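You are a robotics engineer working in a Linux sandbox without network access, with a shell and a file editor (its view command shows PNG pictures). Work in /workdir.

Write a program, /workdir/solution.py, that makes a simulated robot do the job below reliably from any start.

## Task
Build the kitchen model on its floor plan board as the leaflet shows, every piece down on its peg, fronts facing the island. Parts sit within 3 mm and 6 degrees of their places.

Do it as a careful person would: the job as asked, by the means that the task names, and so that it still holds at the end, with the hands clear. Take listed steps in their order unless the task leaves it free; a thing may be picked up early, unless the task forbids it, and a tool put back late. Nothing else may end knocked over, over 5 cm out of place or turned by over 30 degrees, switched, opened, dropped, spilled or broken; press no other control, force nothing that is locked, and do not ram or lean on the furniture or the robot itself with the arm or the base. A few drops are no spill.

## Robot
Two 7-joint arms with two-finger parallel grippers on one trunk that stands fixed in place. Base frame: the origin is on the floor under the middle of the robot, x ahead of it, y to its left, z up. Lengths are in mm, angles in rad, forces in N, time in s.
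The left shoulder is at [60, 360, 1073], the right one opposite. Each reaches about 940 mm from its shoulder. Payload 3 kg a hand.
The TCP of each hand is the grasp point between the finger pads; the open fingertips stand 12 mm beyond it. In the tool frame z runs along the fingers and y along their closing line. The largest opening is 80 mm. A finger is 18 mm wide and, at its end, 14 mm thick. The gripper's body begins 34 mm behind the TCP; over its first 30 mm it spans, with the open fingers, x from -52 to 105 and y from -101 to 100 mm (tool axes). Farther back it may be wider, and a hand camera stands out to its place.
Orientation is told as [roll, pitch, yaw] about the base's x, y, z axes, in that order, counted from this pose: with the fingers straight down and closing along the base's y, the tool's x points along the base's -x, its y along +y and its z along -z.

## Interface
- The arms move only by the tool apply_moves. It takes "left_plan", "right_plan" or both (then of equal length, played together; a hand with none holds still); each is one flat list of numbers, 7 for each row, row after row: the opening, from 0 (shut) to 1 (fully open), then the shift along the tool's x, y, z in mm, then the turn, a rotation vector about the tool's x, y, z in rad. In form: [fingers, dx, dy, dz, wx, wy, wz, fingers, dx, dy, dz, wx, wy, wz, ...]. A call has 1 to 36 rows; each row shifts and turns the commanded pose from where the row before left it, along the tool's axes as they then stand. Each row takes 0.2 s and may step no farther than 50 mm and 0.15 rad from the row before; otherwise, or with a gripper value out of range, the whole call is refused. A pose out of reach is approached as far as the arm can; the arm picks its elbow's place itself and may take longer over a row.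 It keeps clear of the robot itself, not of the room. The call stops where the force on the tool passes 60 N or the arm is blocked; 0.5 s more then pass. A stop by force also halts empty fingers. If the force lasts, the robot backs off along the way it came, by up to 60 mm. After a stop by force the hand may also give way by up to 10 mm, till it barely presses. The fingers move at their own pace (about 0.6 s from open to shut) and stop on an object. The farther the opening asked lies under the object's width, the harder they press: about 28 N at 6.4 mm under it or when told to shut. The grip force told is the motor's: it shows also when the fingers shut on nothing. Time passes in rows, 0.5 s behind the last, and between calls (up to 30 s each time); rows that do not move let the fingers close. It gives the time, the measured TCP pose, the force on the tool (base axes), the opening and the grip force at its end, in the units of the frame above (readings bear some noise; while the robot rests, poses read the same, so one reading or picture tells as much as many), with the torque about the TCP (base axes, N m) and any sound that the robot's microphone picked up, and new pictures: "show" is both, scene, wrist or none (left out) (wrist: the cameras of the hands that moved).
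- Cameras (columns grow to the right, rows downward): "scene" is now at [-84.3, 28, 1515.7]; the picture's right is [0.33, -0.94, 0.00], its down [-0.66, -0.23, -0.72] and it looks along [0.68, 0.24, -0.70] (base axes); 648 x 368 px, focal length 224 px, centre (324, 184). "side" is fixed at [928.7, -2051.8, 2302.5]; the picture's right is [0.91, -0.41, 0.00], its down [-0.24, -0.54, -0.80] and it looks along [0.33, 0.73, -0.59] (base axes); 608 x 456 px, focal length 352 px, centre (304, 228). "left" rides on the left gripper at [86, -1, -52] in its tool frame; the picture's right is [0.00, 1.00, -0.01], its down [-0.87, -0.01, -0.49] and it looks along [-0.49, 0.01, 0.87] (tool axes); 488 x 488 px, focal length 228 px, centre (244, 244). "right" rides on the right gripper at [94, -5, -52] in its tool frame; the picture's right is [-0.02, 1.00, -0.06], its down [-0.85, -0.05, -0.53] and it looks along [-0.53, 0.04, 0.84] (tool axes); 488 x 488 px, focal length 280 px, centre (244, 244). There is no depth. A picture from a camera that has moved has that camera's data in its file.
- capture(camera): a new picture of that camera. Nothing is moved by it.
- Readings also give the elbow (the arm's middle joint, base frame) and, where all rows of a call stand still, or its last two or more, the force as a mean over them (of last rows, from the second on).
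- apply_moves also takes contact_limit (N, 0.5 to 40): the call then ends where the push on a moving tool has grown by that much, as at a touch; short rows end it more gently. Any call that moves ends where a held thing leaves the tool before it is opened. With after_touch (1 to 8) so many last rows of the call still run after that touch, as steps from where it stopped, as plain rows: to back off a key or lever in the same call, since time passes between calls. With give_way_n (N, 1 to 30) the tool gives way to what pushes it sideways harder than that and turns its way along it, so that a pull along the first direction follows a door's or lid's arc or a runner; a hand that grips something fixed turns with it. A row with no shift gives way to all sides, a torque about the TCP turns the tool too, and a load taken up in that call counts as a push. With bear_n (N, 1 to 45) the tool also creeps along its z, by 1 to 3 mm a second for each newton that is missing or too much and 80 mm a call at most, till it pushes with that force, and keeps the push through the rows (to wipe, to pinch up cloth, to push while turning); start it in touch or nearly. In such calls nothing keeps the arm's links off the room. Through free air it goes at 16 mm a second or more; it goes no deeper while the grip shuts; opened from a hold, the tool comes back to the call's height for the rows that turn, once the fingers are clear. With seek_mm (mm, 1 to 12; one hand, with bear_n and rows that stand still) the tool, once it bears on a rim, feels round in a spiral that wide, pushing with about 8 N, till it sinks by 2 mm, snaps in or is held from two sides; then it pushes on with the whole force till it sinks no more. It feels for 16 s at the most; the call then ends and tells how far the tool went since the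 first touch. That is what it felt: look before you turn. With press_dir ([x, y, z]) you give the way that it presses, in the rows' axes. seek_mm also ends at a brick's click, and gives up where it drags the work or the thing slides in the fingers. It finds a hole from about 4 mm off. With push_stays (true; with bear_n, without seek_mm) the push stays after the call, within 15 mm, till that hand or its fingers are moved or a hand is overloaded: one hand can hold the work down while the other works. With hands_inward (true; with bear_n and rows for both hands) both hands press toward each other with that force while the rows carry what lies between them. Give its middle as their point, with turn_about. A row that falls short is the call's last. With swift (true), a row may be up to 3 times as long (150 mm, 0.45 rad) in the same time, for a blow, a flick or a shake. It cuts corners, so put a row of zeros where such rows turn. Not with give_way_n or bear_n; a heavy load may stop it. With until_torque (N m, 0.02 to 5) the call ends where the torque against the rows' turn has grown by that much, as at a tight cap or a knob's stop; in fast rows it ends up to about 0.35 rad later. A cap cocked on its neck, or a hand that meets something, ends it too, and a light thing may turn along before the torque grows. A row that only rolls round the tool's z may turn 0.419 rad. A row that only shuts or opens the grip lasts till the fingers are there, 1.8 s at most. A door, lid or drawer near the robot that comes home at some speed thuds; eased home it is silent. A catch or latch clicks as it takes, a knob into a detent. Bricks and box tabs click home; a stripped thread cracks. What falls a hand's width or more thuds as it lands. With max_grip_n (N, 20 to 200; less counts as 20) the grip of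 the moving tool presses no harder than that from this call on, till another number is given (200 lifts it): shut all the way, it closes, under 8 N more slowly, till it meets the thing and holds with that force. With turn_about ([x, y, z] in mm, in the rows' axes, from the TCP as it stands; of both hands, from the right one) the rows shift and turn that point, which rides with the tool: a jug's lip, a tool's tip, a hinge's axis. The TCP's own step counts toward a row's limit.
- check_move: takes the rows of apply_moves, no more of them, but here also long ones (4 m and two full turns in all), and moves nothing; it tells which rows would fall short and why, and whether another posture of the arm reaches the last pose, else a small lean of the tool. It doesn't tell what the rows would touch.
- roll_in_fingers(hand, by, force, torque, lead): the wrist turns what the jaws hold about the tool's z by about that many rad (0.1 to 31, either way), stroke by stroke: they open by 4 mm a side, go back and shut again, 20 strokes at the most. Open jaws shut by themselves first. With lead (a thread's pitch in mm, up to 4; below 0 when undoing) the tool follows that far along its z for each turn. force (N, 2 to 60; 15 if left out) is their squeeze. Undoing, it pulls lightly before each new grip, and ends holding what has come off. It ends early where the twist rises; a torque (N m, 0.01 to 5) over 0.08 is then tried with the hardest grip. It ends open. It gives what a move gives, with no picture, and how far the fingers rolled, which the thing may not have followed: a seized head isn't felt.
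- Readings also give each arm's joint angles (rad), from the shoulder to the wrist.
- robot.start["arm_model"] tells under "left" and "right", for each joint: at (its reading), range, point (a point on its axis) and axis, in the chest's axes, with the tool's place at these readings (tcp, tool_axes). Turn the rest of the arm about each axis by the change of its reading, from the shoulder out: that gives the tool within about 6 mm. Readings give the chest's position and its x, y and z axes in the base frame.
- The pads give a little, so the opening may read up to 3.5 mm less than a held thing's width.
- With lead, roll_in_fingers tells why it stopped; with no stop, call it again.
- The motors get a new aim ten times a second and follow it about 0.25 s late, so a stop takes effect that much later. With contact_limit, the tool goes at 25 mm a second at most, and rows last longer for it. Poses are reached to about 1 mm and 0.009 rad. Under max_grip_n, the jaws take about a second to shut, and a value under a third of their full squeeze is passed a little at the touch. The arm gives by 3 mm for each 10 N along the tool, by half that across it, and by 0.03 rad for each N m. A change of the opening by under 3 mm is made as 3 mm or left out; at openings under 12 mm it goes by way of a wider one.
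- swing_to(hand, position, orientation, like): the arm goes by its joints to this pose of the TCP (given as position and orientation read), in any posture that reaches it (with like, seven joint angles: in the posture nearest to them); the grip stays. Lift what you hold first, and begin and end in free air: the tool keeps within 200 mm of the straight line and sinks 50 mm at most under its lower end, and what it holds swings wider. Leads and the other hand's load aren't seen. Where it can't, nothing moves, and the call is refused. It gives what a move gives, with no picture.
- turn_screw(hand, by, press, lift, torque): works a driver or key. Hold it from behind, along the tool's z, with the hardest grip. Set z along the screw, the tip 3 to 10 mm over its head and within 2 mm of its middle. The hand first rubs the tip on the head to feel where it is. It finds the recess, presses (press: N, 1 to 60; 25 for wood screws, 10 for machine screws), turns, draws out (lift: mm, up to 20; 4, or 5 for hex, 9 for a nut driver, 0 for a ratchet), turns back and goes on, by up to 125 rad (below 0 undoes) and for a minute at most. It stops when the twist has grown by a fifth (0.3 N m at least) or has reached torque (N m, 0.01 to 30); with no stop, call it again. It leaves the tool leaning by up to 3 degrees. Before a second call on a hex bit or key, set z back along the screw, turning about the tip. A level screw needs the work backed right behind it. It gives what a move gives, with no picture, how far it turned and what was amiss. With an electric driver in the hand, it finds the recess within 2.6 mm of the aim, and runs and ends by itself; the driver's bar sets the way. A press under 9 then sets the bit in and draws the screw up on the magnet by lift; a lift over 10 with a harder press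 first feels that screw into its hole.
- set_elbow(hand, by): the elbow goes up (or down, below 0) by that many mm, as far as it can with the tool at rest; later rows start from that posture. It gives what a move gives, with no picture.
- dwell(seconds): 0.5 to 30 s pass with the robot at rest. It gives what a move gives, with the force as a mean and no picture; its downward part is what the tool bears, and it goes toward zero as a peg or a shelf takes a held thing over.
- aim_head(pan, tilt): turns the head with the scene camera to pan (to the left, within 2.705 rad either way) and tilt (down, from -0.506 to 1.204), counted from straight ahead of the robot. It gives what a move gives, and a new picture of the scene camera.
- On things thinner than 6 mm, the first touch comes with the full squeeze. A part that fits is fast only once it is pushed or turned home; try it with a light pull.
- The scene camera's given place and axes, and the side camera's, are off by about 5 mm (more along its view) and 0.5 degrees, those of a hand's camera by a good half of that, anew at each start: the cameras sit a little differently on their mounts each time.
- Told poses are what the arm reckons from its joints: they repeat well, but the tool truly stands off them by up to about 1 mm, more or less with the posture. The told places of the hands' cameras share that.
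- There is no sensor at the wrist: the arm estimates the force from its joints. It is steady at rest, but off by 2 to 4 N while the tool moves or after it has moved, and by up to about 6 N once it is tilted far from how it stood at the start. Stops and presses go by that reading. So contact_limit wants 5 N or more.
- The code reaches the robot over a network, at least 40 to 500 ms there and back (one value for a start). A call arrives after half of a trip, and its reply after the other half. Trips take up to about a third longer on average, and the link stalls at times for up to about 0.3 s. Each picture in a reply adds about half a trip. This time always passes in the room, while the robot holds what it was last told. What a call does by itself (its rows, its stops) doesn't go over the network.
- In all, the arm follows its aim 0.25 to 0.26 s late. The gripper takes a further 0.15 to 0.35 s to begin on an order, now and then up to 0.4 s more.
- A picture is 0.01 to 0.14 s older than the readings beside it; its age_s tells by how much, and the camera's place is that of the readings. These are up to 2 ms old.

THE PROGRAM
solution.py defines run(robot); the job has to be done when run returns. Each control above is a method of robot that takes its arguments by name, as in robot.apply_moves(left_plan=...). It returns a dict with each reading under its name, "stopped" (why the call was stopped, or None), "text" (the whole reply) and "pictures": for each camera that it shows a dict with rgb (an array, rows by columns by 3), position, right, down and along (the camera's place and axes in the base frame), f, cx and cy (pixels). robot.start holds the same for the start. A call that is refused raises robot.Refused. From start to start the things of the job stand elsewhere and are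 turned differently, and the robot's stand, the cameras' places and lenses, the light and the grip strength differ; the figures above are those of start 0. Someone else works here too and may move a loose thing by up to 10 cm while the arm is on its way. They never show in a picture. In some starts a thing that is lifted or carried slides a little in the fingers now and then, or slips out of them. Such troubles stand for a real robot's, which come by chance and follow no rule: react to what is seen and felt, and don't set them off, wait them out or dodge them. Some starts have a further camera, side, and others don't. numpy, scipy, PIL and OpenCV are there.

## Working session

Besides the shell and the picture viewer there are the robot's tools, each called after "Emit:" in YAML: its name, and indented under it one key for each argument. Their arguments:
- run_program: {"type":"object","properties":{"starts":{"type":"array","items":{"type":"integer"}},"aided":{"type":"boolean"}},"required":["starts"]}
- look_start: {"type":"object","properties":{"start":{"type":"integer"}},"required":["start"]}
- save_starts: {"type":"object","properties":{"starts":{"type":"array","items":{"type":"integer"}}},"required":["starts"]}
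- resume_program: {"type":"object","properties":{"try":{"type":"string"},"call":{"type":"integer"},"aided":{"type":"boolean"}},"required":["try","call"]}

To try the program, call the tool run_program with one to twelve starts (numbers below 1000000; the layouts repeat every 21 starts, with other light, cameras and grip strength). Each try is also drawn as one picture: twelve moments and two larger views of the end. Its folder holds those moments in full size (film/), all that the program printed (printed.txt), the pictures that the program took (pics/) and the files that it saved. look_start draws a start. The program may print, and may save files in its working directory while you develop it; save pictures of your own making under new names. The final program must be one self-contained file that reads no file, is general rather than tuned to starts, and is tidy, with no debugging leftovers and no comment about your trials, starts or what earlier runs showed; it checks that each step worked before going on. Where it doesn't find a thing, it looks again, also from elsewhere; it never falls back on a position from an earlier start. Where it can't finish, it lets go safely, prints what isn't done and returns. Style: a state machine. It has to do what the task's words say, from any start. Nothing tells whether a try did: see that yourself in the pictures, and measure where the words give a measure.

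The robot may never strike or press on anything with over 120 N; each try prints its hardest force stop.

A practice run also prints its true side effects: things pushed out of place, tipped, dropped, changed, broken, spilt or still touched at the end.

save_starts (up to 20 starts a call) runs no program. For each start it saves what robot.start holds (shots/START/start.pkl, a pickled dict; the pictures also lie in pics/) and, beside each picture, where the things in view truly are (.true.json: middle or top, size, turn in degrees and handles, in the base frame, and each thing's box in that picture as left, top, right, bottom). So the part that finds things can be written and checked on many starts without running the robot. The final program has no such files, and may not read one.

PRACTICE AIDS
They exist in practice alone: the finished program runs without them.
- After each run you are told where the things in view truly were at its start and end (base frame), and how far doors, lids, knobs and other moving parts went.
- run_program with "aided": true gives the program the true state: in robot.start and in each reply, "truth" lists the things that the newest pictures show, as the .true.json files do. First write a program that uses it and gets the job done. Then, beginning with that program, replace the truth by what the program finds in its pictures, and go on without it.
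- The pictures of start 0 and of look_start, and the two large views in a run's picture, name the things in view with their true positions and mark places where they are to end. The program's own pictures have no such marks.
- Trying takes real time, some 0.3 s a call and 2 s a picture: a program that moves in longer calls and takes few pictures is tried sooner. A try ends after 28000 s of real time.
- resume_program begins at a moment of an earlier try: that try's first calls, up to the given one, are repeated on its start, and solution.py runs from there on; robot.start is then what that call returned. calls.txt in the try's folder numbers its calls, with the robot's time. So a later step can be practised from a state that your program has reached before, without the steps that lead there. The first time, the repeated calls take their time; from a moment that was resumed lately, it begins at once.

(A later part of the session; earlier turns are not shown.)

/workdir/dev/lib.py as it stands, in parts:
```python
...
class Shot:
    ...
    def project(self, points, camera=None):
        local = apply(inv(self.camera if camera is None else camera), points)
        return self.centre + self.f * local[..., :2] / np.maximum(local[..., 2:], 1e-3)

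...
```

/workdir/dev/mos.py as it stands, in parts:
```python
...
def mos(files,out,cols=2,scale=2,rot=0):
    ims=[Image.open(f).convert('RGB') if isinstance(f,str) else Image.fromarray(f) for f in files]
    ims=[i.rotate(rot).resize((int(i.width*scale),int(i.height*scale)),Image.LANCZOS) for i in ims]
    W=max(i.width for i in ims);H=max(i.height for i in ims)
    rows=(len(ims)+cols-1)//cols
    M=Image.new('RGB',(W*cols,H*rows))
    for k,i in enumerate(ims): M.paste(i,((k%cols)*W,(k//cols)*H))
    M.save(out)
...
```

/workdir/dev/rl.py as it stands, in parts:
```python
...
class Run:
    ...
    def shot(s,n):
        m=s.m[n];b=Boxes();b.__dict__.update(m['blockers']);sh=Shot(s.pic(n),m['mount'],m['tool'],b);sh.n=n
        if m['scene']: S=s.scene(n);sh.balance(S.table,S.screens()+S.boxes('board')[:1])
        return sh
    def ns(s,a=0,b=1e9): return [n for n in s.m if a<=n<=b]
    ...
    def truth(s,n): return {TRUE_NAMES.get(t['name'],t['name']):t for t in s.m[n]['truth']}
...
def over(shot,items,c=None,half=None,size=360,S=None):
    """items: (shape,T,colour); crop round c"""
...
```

```bash
cd /workdir/dev; cat > t41.py <<'EOF'
from rl import *
ims=[]
for run,rngs in (('022_start58',[(580,600),(620,639)]),('022_start57',[(595,619),(845,877)]),('022_start52',[(497,525)])):
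    R=Run(run)
    for a,b in rngs:
        k=0
        for n in R.ns(a,b):
            t=R.truth(n).get('island')
            if not t: continue
            sh=R.shot(n);p=sh.project(np.array(t['centre']))
            if min(p)<40 or max(p)>448: continue
            im=over(sh,[],t['centre'],60,240);im=(255*(im/255.)**0.6).astype(np.uint8);ims.append(im);k+=1
            if k==5: break
        while k<5: ims.append(np.zeros_like(ims[0]));k+=1
mos(ims,'/tmp/o.png',5,1)
EOF
python3 t41.py; sed -n 1,146p src/10_shapes.py | grep -n "def \|^class " ; cat src/35_hunt.py
```

```text
5:def rectangle(width, depth, x=0.0, y=0.0):
9:def circle(radius, x=0.0, y=0.0, sides=16):
14:def lifted(polygon, height):
18:def spread_over(corners, step):
29:class Shape:
32:    def __init__(self, spacing=3.0):
43:    def middle(self):
47:    def size(self):
50:    def scaled(self, factor):
60:    def bearing(self, parts):
70:    def resting(self, R, position):
76:    def edge(self, a, b, faces, tone):
86:    def cover(self, points, normal, tone):
90:    def uncover(self, which):
93:    def prism(self, polygon, z0, z1, tone=None, joined=(0, 0, 0), upper=None):
120:    def printed(self, polygon, height, tone="line"):
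129:    def fronted(self, patches, top):
138:    def outline(self, eye):


CUBE_TURNS = Rotation.create_group("O").as_matrix()


def best_shots(shots, shape, T, blockers, count=6):
    """A few shots that show the shape from close by and from different sides."""
    points = apply(T, shape.middle + 0.4 * CORNER_SIGNS * shape.size)
    shares = np.array([shot.sees(points, blockers, 6).mean() for shot in shots])
    rays = np.array([shot.eye - points.mean(0) for shot in shots]).reshape(-1, 3)
    worth, chosen = np.sqrt(shares) / np.maximum(np.linalg.norm(rays, axis=1), 200), []
    while len(chosen) < count and worth.max(initial=0) > bool(chosen) / 900:
        i = worth.argmax()
        chosen.append(shots[i])
        worth *= np.clip(np.linalg.norm(unit(rays) - unit(rays[i]), axis=1) / 0.6, 0, 1) ** 0.5
    return chosen


def upright(T):
    return T[2, 2] > 0.99


def settle(shots, name, shape, guess, blockers):
    """The fits near a guess, tried also turned by quarters, the best first: merit and pose."""
    middle, fits = apply(guess, shape.middle), []
    shots = best_shots(shots, shape, guess, blockers, 7)
    sides = np.sort(shape.size[np.argsort(np.abs(guess[2, :3]))[:2]])
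    alike = turns_alike(name) if abs(guess[2, 2]) > 0.99 else 1
    propped = name == "wall" and guess[2, 1] > 0.9
    spread = [4, 4, 3 * propped, 0.08 * propped, 0.08 * propped, 0.15 * (alike < 3)]
    for yaw in np.arange(0, 6.2 / alike, np.pi / 2 if sides[1] < 1.3 * sides[0] else np.pi)[:1 if propped else 4]:
        T = fit_pose(shots, shape, nudged(guess, np.array([0, 0, 0, 0, 0, yaw]), middle), blockers, spread, (4, 2.5, 1.5))
        fits.append((merit_of(shots, shape, T, blockers), T))
    return sorted(fits, key=lambda fit: -fit[0])


def refit(shots, name, shape, T, blockers):
    """The fit near a pose: at its height and lean, unless the shots clearly show others. Gives merit and pose."""
    yaw = 0.1 * (turns_alike(name) < 3 or not upright(T))
    level = fit_pose(shots, shape, T, blockers, [3, 3, 0, 0, 0, yaw], (5, 3, 1.5))
    merit = merit_of(shots, shape, level, blockers, True)
    leans = [np.zeros(3), *(0.2 * QUARTERS @ rot_z(-yaw_of(T)))][:1 if merit > 0.6 else 5]
    guesses = [nudged(level, np.array([0, 0, 2 * lean.any(), *lean]), apply(level, shape.middle)) for lean in leans]
    leaning = max((fit_pose(shots, shape, guess, blockers, [4, 4, 5, 0.15, 0.15, yaw], (8, 6, 4, 2.5, 1.5))
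                   for guess in guesses), key=lambda fit: merit_of(shots, shape, fit, blockers))
    other = merit_of(shots, shape, leaning, blockers, True)
    log("  refit", name, len(shots), merit, other, six(inv(level) @ leaning))  #DEV
    return (other, leaning) if other > max(merit + 0.15, 0.4) else (merit, level)


def key_tones(shape):
    return ("dark", "stone") if shape.key[1] == "dark" else (shape.key[1],)


class Gauge:
    """Tells roughly, for many poses near a point at once, how well a shot shows a shape there."""

    def __init__(self, shot, shape, point, blockers):
        self.shot, pixels = shot, np.mgrid[:shot.rgb.shape[1], :shot.rgb.shape[0]].T
        self.free = shot.free_of(blockers[(blockers.centres - point) @ unit(shot.eye - point) > 10])
        dy, dx = np.gradient(np.log(cv2.GaussianBlur(np.float32(shot.rgb), (0, 0), 0.8) + 20), axis=(0, 1))
        edges = np.sum((dx + 1j * dy) ** 2, 2) / (np.sum(dx * dx + dy * dy, 2) + 0.08 ** 2)
        self.edges = cv2.GaussianBlur(np.float32(np.dstack([edges.real, edges.imag])), (0, 0), 1.5)
        self.rims = shape.samples[np.linspace(0, len(shape.samples) - 1, 70).astype(int)]
        spots = np.linspace(0, len(shape.skin) - 1, 40).astype(int)
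        self.skin, self.tones = shape.skin[spots], shape.skin_tones[spots]
        self.patches = {tone: shot.likeness(tone, pixels) * (1 - (tone == "dark") * shot.likeness("wood", pixels))
                        for tone in set(self.tones)}

    def sums(self, poses):
        """For each pose: how much of the outline and of the faces is borne out, and how much of them is in view."""
        turns, origins = poses[:, :3, :3].transpose(0, 2, 1), poses[:, None, :3, 3]
        eyes = np.einsum("pij,pj->pi", turns, self.shot.eye - origins[:, 0])
        rim, ahead, spots = (self.shot.project(points @ turns + origins)
                             for points in (self.rims[:, 0], self.rims[:, 0] + self.rims[:, 1], self.skin[:, 0]))
        first, second, shown = (eyes @ rows[:, i].T > np.sum(rows[:, 0] * rows[:, i], 1)
                                for rows, i in ((self.rims, 2), (self.rims, 3), (self.skin, 1)))
        edges = -(sample(self.edges, rim) @ [1, 1j] * (unit(ahead - rim) @ [1, -1j]) ** 2).real
        tones = sum(sample(patch, spots) * (self.tones == tone) for tone, patch in self.patches.items())
        outline, shown = (first != second) * sample(self.free, rim), shown * sample(self.free, spots)
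        return np.array([[np.sum(edges * outline, 1), np.sum(tones * shown, 1)], [outline.sum(1), shown.sum(1)]])


def rough_poses(shots, shape, point, blockers, tries=5000, kept=48):
    """The poses near a point, any way up, that suit the shots best. The better of many tries are shaken into place."""
    chance, pivot = np.random.default_rng(0), pose(shape.key[0].centres[0])
    gauges = [Gauge(shot, shape, point, blockers) for shot in shots]
    poses = np.tile(pose(point), (tries, 1, 1))
    poses[:, :3, :3] = Rotation.random(tries, chance).as_matrix()
    poses[:, :3, 3] += chance.normal(0, 0.11 * shape.size.max(), (tries, 3))
    for step in (0.3, 0.3, 0.2, 0.2, 0.1, 0.1, 0):
        scores, amounts = sum(gauge.sums(poses @ inv(pivot)) for gauge in gauges)
        scores = np.sum(scores / (amounts + 10), 0)
        best = np.argsort(-scores)[:kept] if len(poses) == tries else scores.reshape(kept, -1).argmax(1) + 24 * np.arange(kept)
        poses = np.repeat(poses[best[np.argsort(-scores[best])]], 24, 0)
        jolts = chance.normal(0, step, (len(poses), 6)) * np.resize(np.linspace(0, 1, 24), len(poses))[:, None]
        poses[:, :3, :3] = Rotation.from_rotvec(jolts[:, :3]).as_matrix() @ poses[:, :3, :3]
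        poses[:, :3, 3] += 18 * jolts[:, 3:]
    return poses[::24] @ inv(pivot)


def tumbled(shots, shape, point, blockers):
    """The best fit of a shape that lies near a point, any way up: merit and pose."""
    shots = best_shots(shots, shape, pose(point - shape.key[0].centres[0]), blockers, 7)
    if len(shots) < 3:
        return 0.0, pose(point)

    def best_of(guesses):
        fits = [fit_pose(shots, shape, guess, blockers, [4, 4, 4, 0.2, 0.2, 0.2], (5, 3, 2, 1.5)) for guess in guesses]
        return max(((merit_of(shots, shape, fit, blockers), fit) for fit in fits), key=lambda fit: fit[0])

    T, sides = best_of(rough_poses(shots, shape, point, blockers)[:8])[1], shape.key[0].extents()[0]
    pivot = pose(shape.middle if np.linalg.norm(shape.middle - shape.key[0].centres) < 4 else shape.key[0].centres[0])
    return best_of(T @ pivot @ pose(R=R) @ inv(pivot) for R in CUBE_TURNS if np.all(np.abs(R) @ sides < 1.35 * sides))


def sag_of(shape, held, down):
    """How far a held piece can slide that way (in the tool frame) and still be between the pads."""
    return np.clip(8 - np.min(apply(held, shape.hull) @ down), 0, 30)


def fit_slide(shot, shape, held, blockers, pick):
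    """The pose of a held piece in the tool frame if the shot clearly shows that it has slid, else None.

    It slides downwards, as the hand stands now or as it has stood since the pick.
    """
    ends = unit(-np.array([shot.tool[2, :3], pick[2, :3]]) * [1, 0, 1])
    downs = unit(np.linspace(*ends, 1 + round(2 * np.linalg.norm(ends[1] - ends[0]))))

    def fitted(shift, turn, spread, reaches):
        guess = shot.tool @ pose(R=rot([0, turn, 0])) @ shifted(held, shift)
        return fit_pose([shot], shape, guess, blockers, spread, reaches, shot.tool)

    def likelihood(fit):
        change = inv(shot.tool) @ fit @ inv(held)
        drop = max(0, *downs @ change[:3, 3])
        return (merit_of([shot], shape, fit, blockers) - (np.sum(change[:3, 3] ** 2) - drop ** 2) / 25 ** 2
                - min(drop, 8) / 250 - (apart(change, np.eye(4))[1] / 1.5) ** 2)

    starts = [(np.zeros(3), turn) for turn in (0, -0.15, 0.15, -0.3, 0.3)]
    starts += [(drop * down, turn) for down in downs for drop in np.arange(5, sag_of(shape, held, down), 6)
               for turn in (0, -0.2, 0.2)]
    kept = fitted(*starts[0], [0.3, 0.3, 0.3, 0.002, 0.004, 0.002], (3, 2, 1.5))
    slid = max([kept] + [fitted(*start, [3, 0.3, 3, 0.002, 0.1, 0.002], (12, 8, 5, 3, 1.5)) for start in starts], key=likelihood)
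    before, after = (merit_of([shot], shape, fit, blockers, True) for fit in (kept, slid))
    now = pinched(inv(shot.tool) @ slid @ inv(held)) @ held
    moved = np.linalg.norm(apply(now, shape.hull) - apply(held, shape.hull), axis=1).max()
    log("held", before, six(inv(shot.tool) @ kept @ inv(held)), after, six(now @ inv(held)), moved)  #DEV
    fit_slide.last = before, after, moved, now  #DEV
    return now if moved > 1.8 and after > max(before + 0.1, 0.45) else None


class Search:
    """Looks for pieces in a set of shots, wherever these show nothing that is known already."""

    STEP, MARGIN = 2.5, 60

    def __init__(self, shots, scene, fallen):
        self.shots, self.scene, self.fallen = shots, scene, fallen
        half = np.array(TABLE_SIZE) / 2 + 10
        self.grid = np.float32(apply(scene.table, level_grid(-half, half, self.STEP, 0)) * [1, 1, 0])
        self.free = [shot.free_of(scene.screens() + scene.boxes("board")[1:]) for shot in shots]
        self.soft = [cv2.GaussianBlur(shot.rgb, (0, 0), 1.0) for shot in shots]
        self._layers = {}

    def layer(self, tone, height):
        """For each place at that height, how much the shots show that tone there, or which way their edges run.

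        The map has an empty margin round the grid.
        """
        key = tone, 3 * round(height / 3)
        if key not in self._layers:
            points, total, weights = self.grid + key[1] * UP, 0.0, 0.03
            for shot, free, soft in zip(self.shots, self.free, self.soft):
                pixels = shot.project(points)
                weight = sample(free, pixels) * np.minimum(1, 300 / np.linalg.norm(points - shot.eye, axis=2)) ** 3
                if tone == "edge":
                    dy, dx = np.gradient(np.log(np.float32(sample(soft, pixels)) + 20), axis=(0, 1))
                    values = np.sum((dx + 1j * dy) ** 2, 2) / (np.sum(dx * dx + dy * dy, 2) + 0.045 ** 2)
                else:
                    values = shot.likeness(tone, pixels)
                total, weights = total + weight * values, weights + weight
            self._layers[key] = np.pad(total / weights, self.MARGIN).astype(np.complex64 if tone == "edge" else np.float32)
        return self._layers[key]

    def filled(self, shape, T):
        """For each place, how well the key part of a shape that rests like T could have its middle there."""
        box, tone = shape.key[0].at(T), shape.key[1]
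        if box.top() < shape.boxes.at(T).top() - 10 and tone == "dark":
            return ndimage.gaussian_filter(self.layer("plain", box.top()), 6)
        shares = (0.85 if "plain" in shape.tones else -0.55, 0.85)
        low, high = (np.minimum(1, sum(self.layer(tone, box.centres[0, 2] + share * box.extents()[0, 2])
                                       for tone in key_tones(shape))) for share in shares)
        if tone == "wood":      # the wall may hide all of its rest but one end
            rim = self.MARGIN + 16
            return ndimage.maximum_filter(np.pad(ndimage.gaussian_filter(np.sqrt(low * high), 1.5)[rim:-rim, rim:-rim], rim), 41)
        blur = 0.45 * box.extents()[0, :2].min() / self.STEP
        return ndimage.gaussian_filter(np.sqrt(low * high), blur, mode="constant")

    def guesses(self, name, R, floor, count):
        """Rough poses of a piece that rests at that height with orientation R, bar a turn, each with a score."""
        shape = self.scene.kit[name]
        T = shape.resting(R, floor * UP)
        T = shifted(T, -shape.key[0].at(T).centres[0] * [1, 1, 0])
        filled = self.filled(shape, T)[self.MARGIN:-self.MARGIN, self.MARGIN:-self.MARGIN]
        rows, columns = np.nonzero(filled > 0.35)
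        places = self.grid[rows, columns] + shape.key[0].at(T).centres
        free = self.scene.pieces("rest").distances(places) > 0.3 * shape.size.min()
        free &= (self.scene.floor_at(places) < floor + 2) & (self.scene.floor_at(places, 25) > floor - 11)
        rows, columns = rows[free], columns[free]
        rims = shape.samples[np.abs(shape.samples[:, 1] @ R[2]) < 0.4]
        rims = rims[~shape.cores.hide(shape.middle + 1e5 * R[2], rims[:, 0])]
        rims = rims[::max(1, len(rims) // 48)]
        points, tangents = apply(T, rims[:, 0]), rims[:, 1] @ R.T @ [1, 1j, 0]
        weights = np.where((rims[:, 2:4] @ R[2]).max(1) > 0.9, 1.0, 0.6)
        layers = [self.layer("edge", z).ravel() for z in points[:, 2]]
        patches = shape.skin[:, 1] @ R[2] > 0.9
        patches &= ~np.isin(shape.skin_tones, (shape.key[1], "plain", "stone"))
        spots = apply(T, shape.skin[patches, 0])
        tones = [self.layer(tone, z).ravel() for tone, z in zip(shape.skin_tones[patches], spots[:, 2])]
        stride = self.grid.shape[1] + 2 * self.MARGIN
        cells = (rows + self.MARGIN) * stride + columns + self.MARGIN
        alike = max(turns_alike(name), 2 * (name in CABINETS)) if abs(R[2, 2]) > 0.99 else 1
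        yaws = np.arange(0, 6.27 / alike, min(0.26, 8 / np.linalg.norm(np.abs(R[:2]) @ shape.size)))
        scores = np.zeros((len(yaws), len(cells)), np.float32)
        for score, turn in zip(scores, np.exp(1j * yaws)):
            offsets = np.round(points @ [1, 1j, 0] * turn / self.STEP)
            for layer, offset, way in zip(layers, offsets, np.complex64(weights * np.conj(tangents * turn) ** 2)):
                score -= (layer[cells + int(offset.imag * stride + offset.real)] * way).real
            for layer, offset in zip(tones, np.round(spots @ [1, 1j, 0] * turn / self.STEP)):
                score += 0.4 * weights.sum() / len(spots) * layer[cells + int(offset.imag * stride + offset.real)]
        best = (0.1 + scores.max(0) / weights.sum()) * np.minimum(filled[rows, columns], 0.6 if len(spots) else 0.8)
        for _ in range(min(count, len(cells))):
            i = best.argmax()
            if best[i] > 0.05:
                turn = self.scene.table[:3, :3] @ rot_z(yaws[scores[:, i].argmax()])
                yield best[i], pose(self.grid[rows[i], columns[i]], turn) @ T
            best[np.hypot(rows - rows[i], columns - columns[i]) * self.STEP < max(22, 0.4 * np.median(shape.size))] = 0

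    def candidates(self, name, ways, count):
        """The best fits of a piece that rests in one of these ways (orientation, height): merit and pose."""
        guesses = sorted((g for way in ways for g in self.guesses(name, *way, count)), key=lambda g: -g[0])
        poses = [T for score, T in guesses[:count + len(ways)] if score > 0.45 * guesses[0][0]]
        shape, screens = self.scene.kit[name], self.scene.screens()
        fits = [settle(self.shots, name, shape, T, screens)[0] for T in poses]
        head_for_foot = pose(shape.size[2] * UP, rot([0, np.pi, 0]))
        return fits + [settle(self.shots, name, shape, T @ head_for_foot, screens)[0]
                       for merit, T in fits if name == "wall" and face_down(T) and merit > 0.5]

    def lumps(self, shape, count):
        """Points round which the shots show the tones of the shape's key part, at any height."""
        heights, radius = self.scene.floor + np.arange(3, 90, 6), np.median(shape.key[0].extents())
        volume = np.array([np.minimum(1, sum(self.layer(tone, z) for tone in key_tones(shape))) ** 4 for z in heights])
        volume = volume[:, self.MARGIN:-self.MARGIN, self.MARGIN:-self.MARGIN]
        volume = ndimage.gaussian_filter(volume, 0.5 * radius / np.array([6, self.STEP, self.STEP]), mode="constant")
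        points, least = self.grid + np.float32(heights[:, None, None, None] * UP), 0.3 * volume.max()
        for _ in range(count):
            i = np.unravel_index(volume.argmax(), volume.shape)
            log("  lump", points[i], volume[i])  #DEV
            if volume[i] > least:
                yield points[i]
            volume[np.linalg.norm(points - points[i], axis=3) < 2 * radius] = 0

    def plausible(self, name, merit, T):
        """A fit has to be on the table and clear of known pieces, and one of a fallen piece the more striking."""
        cores = self.scene.kit[name].cores.at(T)
        overhang = self.scene.top(200).distances(cores.corners().reshape(-1, 3)).max()
        return (merit > (0.17 if upright(T) or name == "wall" else 0.3)
                and overhang < (55 if name == "wall" or merit > 0.55 else 12)
                and cores.bottom() > self.scene.floor - 4 and cores.gap(self.scene.pieces("rest", *STOOLS)) > -5)

    def ways_to_rest(self, name):
        """Orientations and heights at which to look for a piece."""
        floor = self.scene.floor
        ways = [(np.eye(3), floor)]
        if self.fallen:
            ways = list(itertools.product(standing_turns(name), (floor, floor + (BOARD_TOP + 2) * self.scene.scale)))
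        if name == "wall":
            ways += [(np.eye(3), floor + 9.5)] + [(rot([np.radians(roll), 0, 0]), floor) for roll in (78, 88, 98)]
        return ways

    def fits(self, name, count):
        """The plausible fits of a piece: merit and pose. A fallen one may lean on anything."""
        shape, fits = self.scene.kit[name], self.candidates(name, self.ways_to_rest(name), count)
        if self.fallen and name in ORDER:
            fits += [fit for point in self.lumps(shape, count)
                     for fit in [tumbled(self.shots, shape, point, self.scene.screens())] if fit[0] > 0.4]
        return [fit for fit in fits if self.plausible(name, *fit)]

    def find(self, names):
        """Shares the places that fit out among pieces that look alike; gives merit and pose by name."""
        found = [(merit, i, T) for i, name in enumerate(names) for merit, T in self.fits(name, len(names) + 1)]
        sites, best = [], {}
        for merit, i, T in sorted(found, key=lambda fit: -fit[0]):
            boxes = self.scene.boxes(names[i], T)
            j = next((j for j, site in enumerate(sites) if site.gap(boxes) < -3), len(sites))
            sites += [boxes] * (j == len(sites))
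            best.setdefault((i, j), (merit, T))
        merits = np.zeros((len(names), len(sites)))
        for (i, j), (merit, _) in best.items():
            merits[i, j] = merit
        log(names, merits.round(2).tolist())  #DEV
        return {names[i]: best[i, j] for i, j in zip(*linear_sum_assignment(-merits)) if (i, j) in best}
```

View /tmp/o.png

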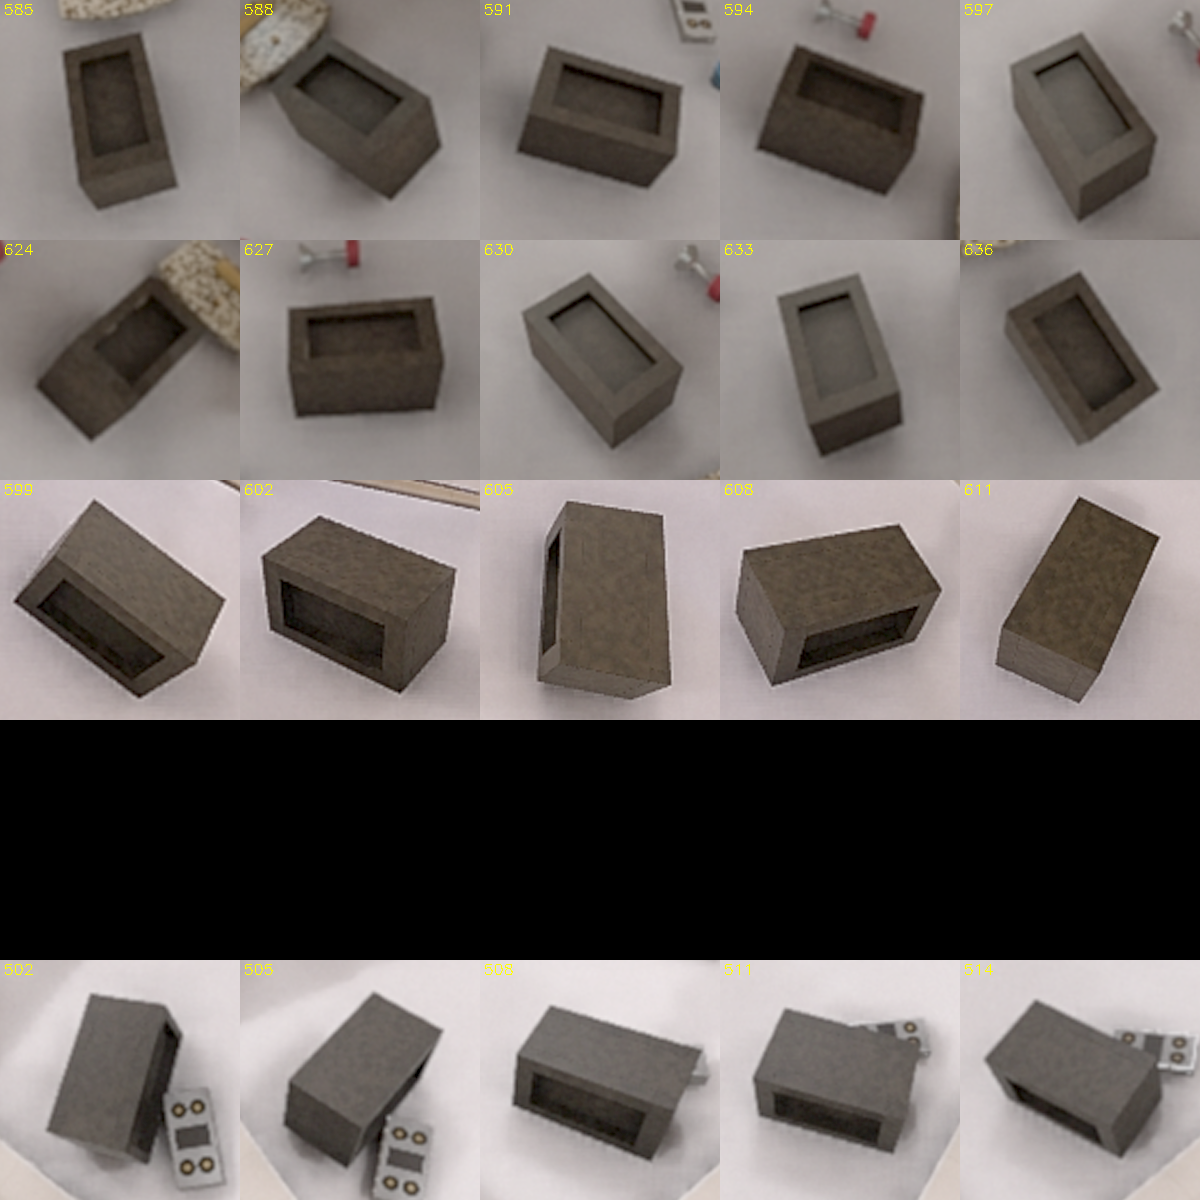

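```bash
cd /workdir/dev && sed -n 29,146p src/10_shapes.py; grep -n -A16 "^def merit_of\|^def agreement\|^def front_missing" src/20_edges.py | cut -d- -f2- | cut -c1-170
```

```text
class Shape:
    """A rigid thing: edges, skin and marks to find it by, and boxes to keep clear of."""

    def __init__(self, spacing=3.0):
        self.spacing = spacing
        self.boxes, self.cores = Boxes(), Boxes()
        self.samples = np.zeros((0, 6, 3))      # point, tangent, two face normals, two ways into those faces
        self.tones = np.zeros(0, "U5")
        self.skin, self.skin_tones = np.zeros((0, 2, 3)), np.zeros(0, "U5")     # point and normal
        self.marks = None                       # points of a printed face, its normal, and which points are light
        self.key = None                         # the box and tone of its most telling part
        self.hull = np.zeros((0, 3))

    @property
    def middle(self):
        return (self.hull.min(0) + self.hull.max(0)) / 2

    @property
    def size(self):
        return np.ptp(self.hull, axis=0)

    def scaled(self, factor):
        other = copy.copy(self)
        other.boxes, other.cores, other.hull = self.boxes.scaled(factor), self.cores.scaled(factor), self.hull * factor
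        other.samples, other.skin = self.samples.copy(), self.skin.copy()
        other.samples[:, 0] *= factor
        other.skin[:, 0] *= factor
        other.marks = self.marks and (self.marks[0] * factor, *self.marks[1:])
        other.key = self.key and (self.key[0].scaled(factor), self.key[1])
        return other

    def bearing(self, parts):
        """A shape that also has the edges of these parts (shape, pose)."""
        whole = copy.copy(self)
        for shape, T in parts:
            samples = shape.samples @ T[:3, :3].T
            samples[:, 0] += T[:3, 3]
            whole.samples, whole.tones = np.concatenate([whole.samples, samples]), np.concatenate([whole.tones, shape.tones])
            whole.cores += shape.cores.at(T)
        return whole

    def resting(self, R, position):
        """The pose with that orientation whose lowest point is at the position's height, its middle above it."""
        offset = R @ self.middle
        offset[2] = (self.hull @ R[2]).min()
        return pose(position - offset, R)

    def edge(self, a, b, faces, tone):
        """Adds an edge between two faces (normal, middle); a face with a zero normal never counts."""
        faces = sorted(faces, key=lambda face: not face[0].any())
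        count = max(1, int(round(np.linalg.norm(b - a) / self.spacing)))
        tangent = unit(b - a)
        ways = [unit(middle - a - tangent * (tangent @ (middle - a))) for _, middle in faces]
        rows = [[a + (b - a) * (i + 0.5) / count, tangent, faces[0][0], faces[1][0], *ways] for i in range(count)]
        self.samples = np.concatenate([self.samples, rows])
        self.tones = np.concatenate([self.tones, [tone] * count])

    def cover(self, points, normal, tone):
        self.skin = np.concatenate([self.skin, [[point, normal] for point in points]])
        self.skin_tones = np.concatenate([self.skin_tones, [tone] * len(points)])

    def uncover(self, which):
        self.skin, self.skin_tones = self.skin[~which], self.skin_tones[~which]

    def prism(self, polygon, z0, z1, tone=None, joined=(0, 0, 0), upper=None):
        """Adds an upright convex prism. Its face towards `joined` lies against a part of another tone."""
        low, high = lifted(polygon, z0), lifted(polygon if upper is None else upper, z1)
        (x0, y0, _), (x1, y1, _) = np.minimum(low, high).min(0), np.maximum(low, high).max(0)
        box = Boxes.spanning((x0, x1, y0, y1, z0, z1))
        self.boxes += box
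        self.hull = np.concatenate([self.hull, low, high])
        inner = np.minimum(np.ptp(low, axis=0), np.ptp(high, axis=0)) / 2 * (1 if len(low) == 4 else 0.7)
        self.cores += Boxes(box.centres, box.axes, [inner[0] - 0.3, inner[1] - 0.3, (z1 - z0) / 2 - 0.1])
        if not tone:
            return self
        quads = np.stack([low, np.roll(low, -1, 0), np.roll(high, -1, 0), high], 1)
        faces = []
        for corners in (*quads, low[::-1], high):
            normal = unit(np.cross(corners[1] - corners[0], corners[-1] - corners[0]))
            shown = normal @ joined < 0.9
            faces.append((normal * shown, corners.mean(0)))
            if shown and tone != "steel":
                self.cover(spread_over(corners, 3 * self.spacing), normal, tone)
        for i, (a, b, c, d) in enumerate(quads):
            self.edge(a, b, (faces[i], faces[-2]), tone)
            self.edge(d, c, (faces[i], faces[-1]), tone)
            self.edge(a, d, (faces[i], faces[(i - 1) % len(quads)]), tone)
        if tone not in ("plain", "steel") and self.key is None:
            self.key = box, tone
        return self

    def printed(self, polygon, height, tone="line"):
        """Adds the rim of a patch, or a thin dark line around it, on a level face."""
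        ring = lifted(polygon, height)
        for a, b in zip(ring, np.roll(ring, -1, 0)):
            self.edge(a, b, ((UP, ring.mean(0)), (0 * UP, ring.mean(0))), tone)
        if tone != "line" and len(ring) == 4:
            self.cover(0.5 * ring + 0.5 * ring.mean(0), UP, tone)
        return self

    def fronted(self, patches, top):
        """Adds a front's pattern. Each patch (x, width, z0, z1) turns dark to light, or light to dark again."""
        half = self.size[0] / 2 - 2
        x, z = (v.ravel() for v in np.meshgrid(np.arange(-half, half + 0.1, 1.0), np.arange(3, top - 2, 1.0)))
        light = sum((np.abs(x - at) <= width / 2) & (z >= z0) & (z <= z1) for at, width, z0, z1 in patches) % 2
        self.marks = np.column_stack([x, np.full(len(x), self.hull[:, 1].min()), z]), np.array([0, -1.0, 0]), light
        self.uncover(np.linalg.norm(self.skin[:, None, 0] - self.marks[0][light > 0], axis=2).min(1) < 2)
        return self

    def outline(self, eye):
        """Samples with exactly one of their faces turned to the eye: points, tangents, inward ways, tones."""
        facing = np.einsum("nfi,ni->nf", self.samples[:, 2:4], unit(eye - self.samples[:, 0]))
        first = facing[:, 0] > 0
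        bare = ~self.samples[:, 3].any(1)
        pick = (first != (facing[:, 1] > 0)) & ~(bare & (facing[:, 0] < 0.1))
        rows = self.samples[pick]
        return rows[:, 0], rows[:, 1], np.where(first[pick, None], rows[:, 4], rows[:, 5]), self.tones[pick]

207:def agreement(shots, shape, T, blockers=Boxes(), slack=1.2, lenient=False):
    """The share of a shape's visible edges that the shots show at that pose, and how many are visible."""
    matches = [Match(shot, shape, T, blockers, slack) for shot in shots]
    expected = sum(m.due(lenient) for m in matches)
    return sum(np.sum(np.abs(m.offsets) < slack) for m in matches) / max(expected, 1), expected


def skin_likeness(shots, shape, T, blockers):
    """How far the shape's visible faces have their tones at that pose, from 0 to 1."""
    values = [[0.5]]
    for shot in shots:
        eye = apply(inv(T), shot.eye)
        points, normals = shape.skin[:, 0], shape.skin[:, 1]
        world = apply(T, points)
        seen = (np.sum(unit(eye - points) * normals, 1) > 0.25) & shot.sees(world, blockers)
        seen[seen] = ~shape.cores.hide(eye, points[seen])
        for tone in set(shape.skin_tones[seen]):
-
248:def front_missing(shots, shape, T, blockers):
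    """Whether the shots have a good view of where the front should be, and don't show it."""
    likeness, in_view = front_likeness(shots, shape, T, blockers)
    return in_view > 0.8 and likeness < 0.12


254:def merit_of(shots, shape, T, blockers, lenient=False):
    """How well the shots show the shape at that pose: about 1 at best, under 0.3 where it isn't."""
    matches = [Match(shot, shape, T, blockers, 2.0) for shot in shots]
    edges = sum(np.exp(-0.5 * m.offsets ** 2).sum() for m in matches) / (sum(m.due(lenient) for m in matches) + 8)
    likeness, in_view = front_likeness(shots, shape, T, blockers)
    return edges * ramp(skin_likeness(shots, shape, T, blockers), 0.3, 0.85) * (
        1 + 0.7 * in_view * (min(likeness, 0.8) - 0.5))


def fit_pose(shots, shape, T, blockers, spread, reaches=(6, 3, 1.5), frame=None):
    """Moves a shape onto its edges in the shots.

    spread tells how far it may be off: three shifts along and three turns about the axes of the
    frame, which else stands upright in the shape's middle. What has no spread is held.
    """
    frame = pose(apply(T, shape.middle)) if frame is None else frame
    own = inv(frame) @ T
```

```bash
cd /workdir/dev; sed -n 226,247p src/20_edges.py; sed -n 5,8p src/10_shapes.py; cat ed.py; cat t33.py | head -40
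```

```text
    return np.concatenate(values).mean()


def front_likeness(shots, shape, T, blockers):
    """The correlation of the shape's front with the shots, and how well that front is in view (0 to 1)."""
    if shape.marks is None:
        return 0.0, 0.0
    points, normal, light = shape.marks
    world, total, weights = apply(T, points), 0.0, 1e-6
    for shot in shots:
        ray = shot.eye - world.mean(0)
        facing = unit(ray) @ T[:3, :3] @ normal
        if facing > 0.2:
            seen = shot.sees(world, blockers)
            if min(seen[light > 0].mean(), seen[light == 0].mean()) > 0.45:
                grey = shot.channel("grey", shot.project(world[seen])) / shot.white.mean()
                weight = (facing * shot.f / np.linalg.norm(ray)) ** 2
                total += weight * np.cov(grey, light[seen])[0, 1] / (np.hypot(grey.std(), 0.02) * light[seen].std())
                weights += weight
    return total / weights, min(1.0, weights / 0.15)


def rectangle(width, depth, x=0.0, y=0.0):
    return np.array([[-1, -1], [1, -1], [1, 1], [-1, 1]]) * [width / 2, depth / 2] + [x, y]


def sub(p,*pairs):
    p='/workdir/dev/src/'+p.replace('.py','')+'.py';s=open(p).read()
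    for a,b in zip(pairs[::2],pairs[1::2]):
        assert s.count(a)==1,(p,s.count(a),a)
        s=s.replace(a,b)
    open(p,'w').write(s)
def cut(p,a,b,new):
    """replace from marker a up to (not incl.) marker b (None = end)"""
    p='/workdir/dev/src/'+p.replace('.py','')+'.py';s=open(p).read();assert s.count(a)==1,(p,s.count(a),a)
    i=s.index(a);j=len(s) if b is None else s.index(b,i+1)
    open(p,'w').write(s[:i]+new+s[j:])
from rl import *
import time
CASES=[('020_start43',189,['narrow cabinet']),('014_start1',211,['narrow cabinet']),('020_start47',586,['fridge']),('020_start49',269,['corner','narrow cabinet']),('020_start50',158,['corner']),('020_start48',227,['drawers'])]
for run,n,names in CASES:
    R=Run(run);ns=R.ns(n)[:7 if 'start50' not in run else 6];S=R.scene(ns[-1]);shots=[R.shot(k) for k in ns]
    for k in names: S.forget(k)
    tr={}
    for k in ns: tr.update(R.truth(k))
    se=Search(shots,S)
    for k in names:
        print(run,k,tr[k]['centre'],tr[k]['tilt'],tr[k]['yaw']);t=time.time()
        for p in se.lumps(S.kit[k],len(names)+1):
            m,T=tumbled(shots,S.kit[k],p,S.screens())
            print('    ',round(m,2),(apply(T,S.kit[k].middle)-tr[k]['centre']).round(1),round(np.degrees(np.arccos(T[2,2]))),round(np.degrees(yaw_of(T))),round(time.time()-t,1),se.plausible(k,m,T))
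```

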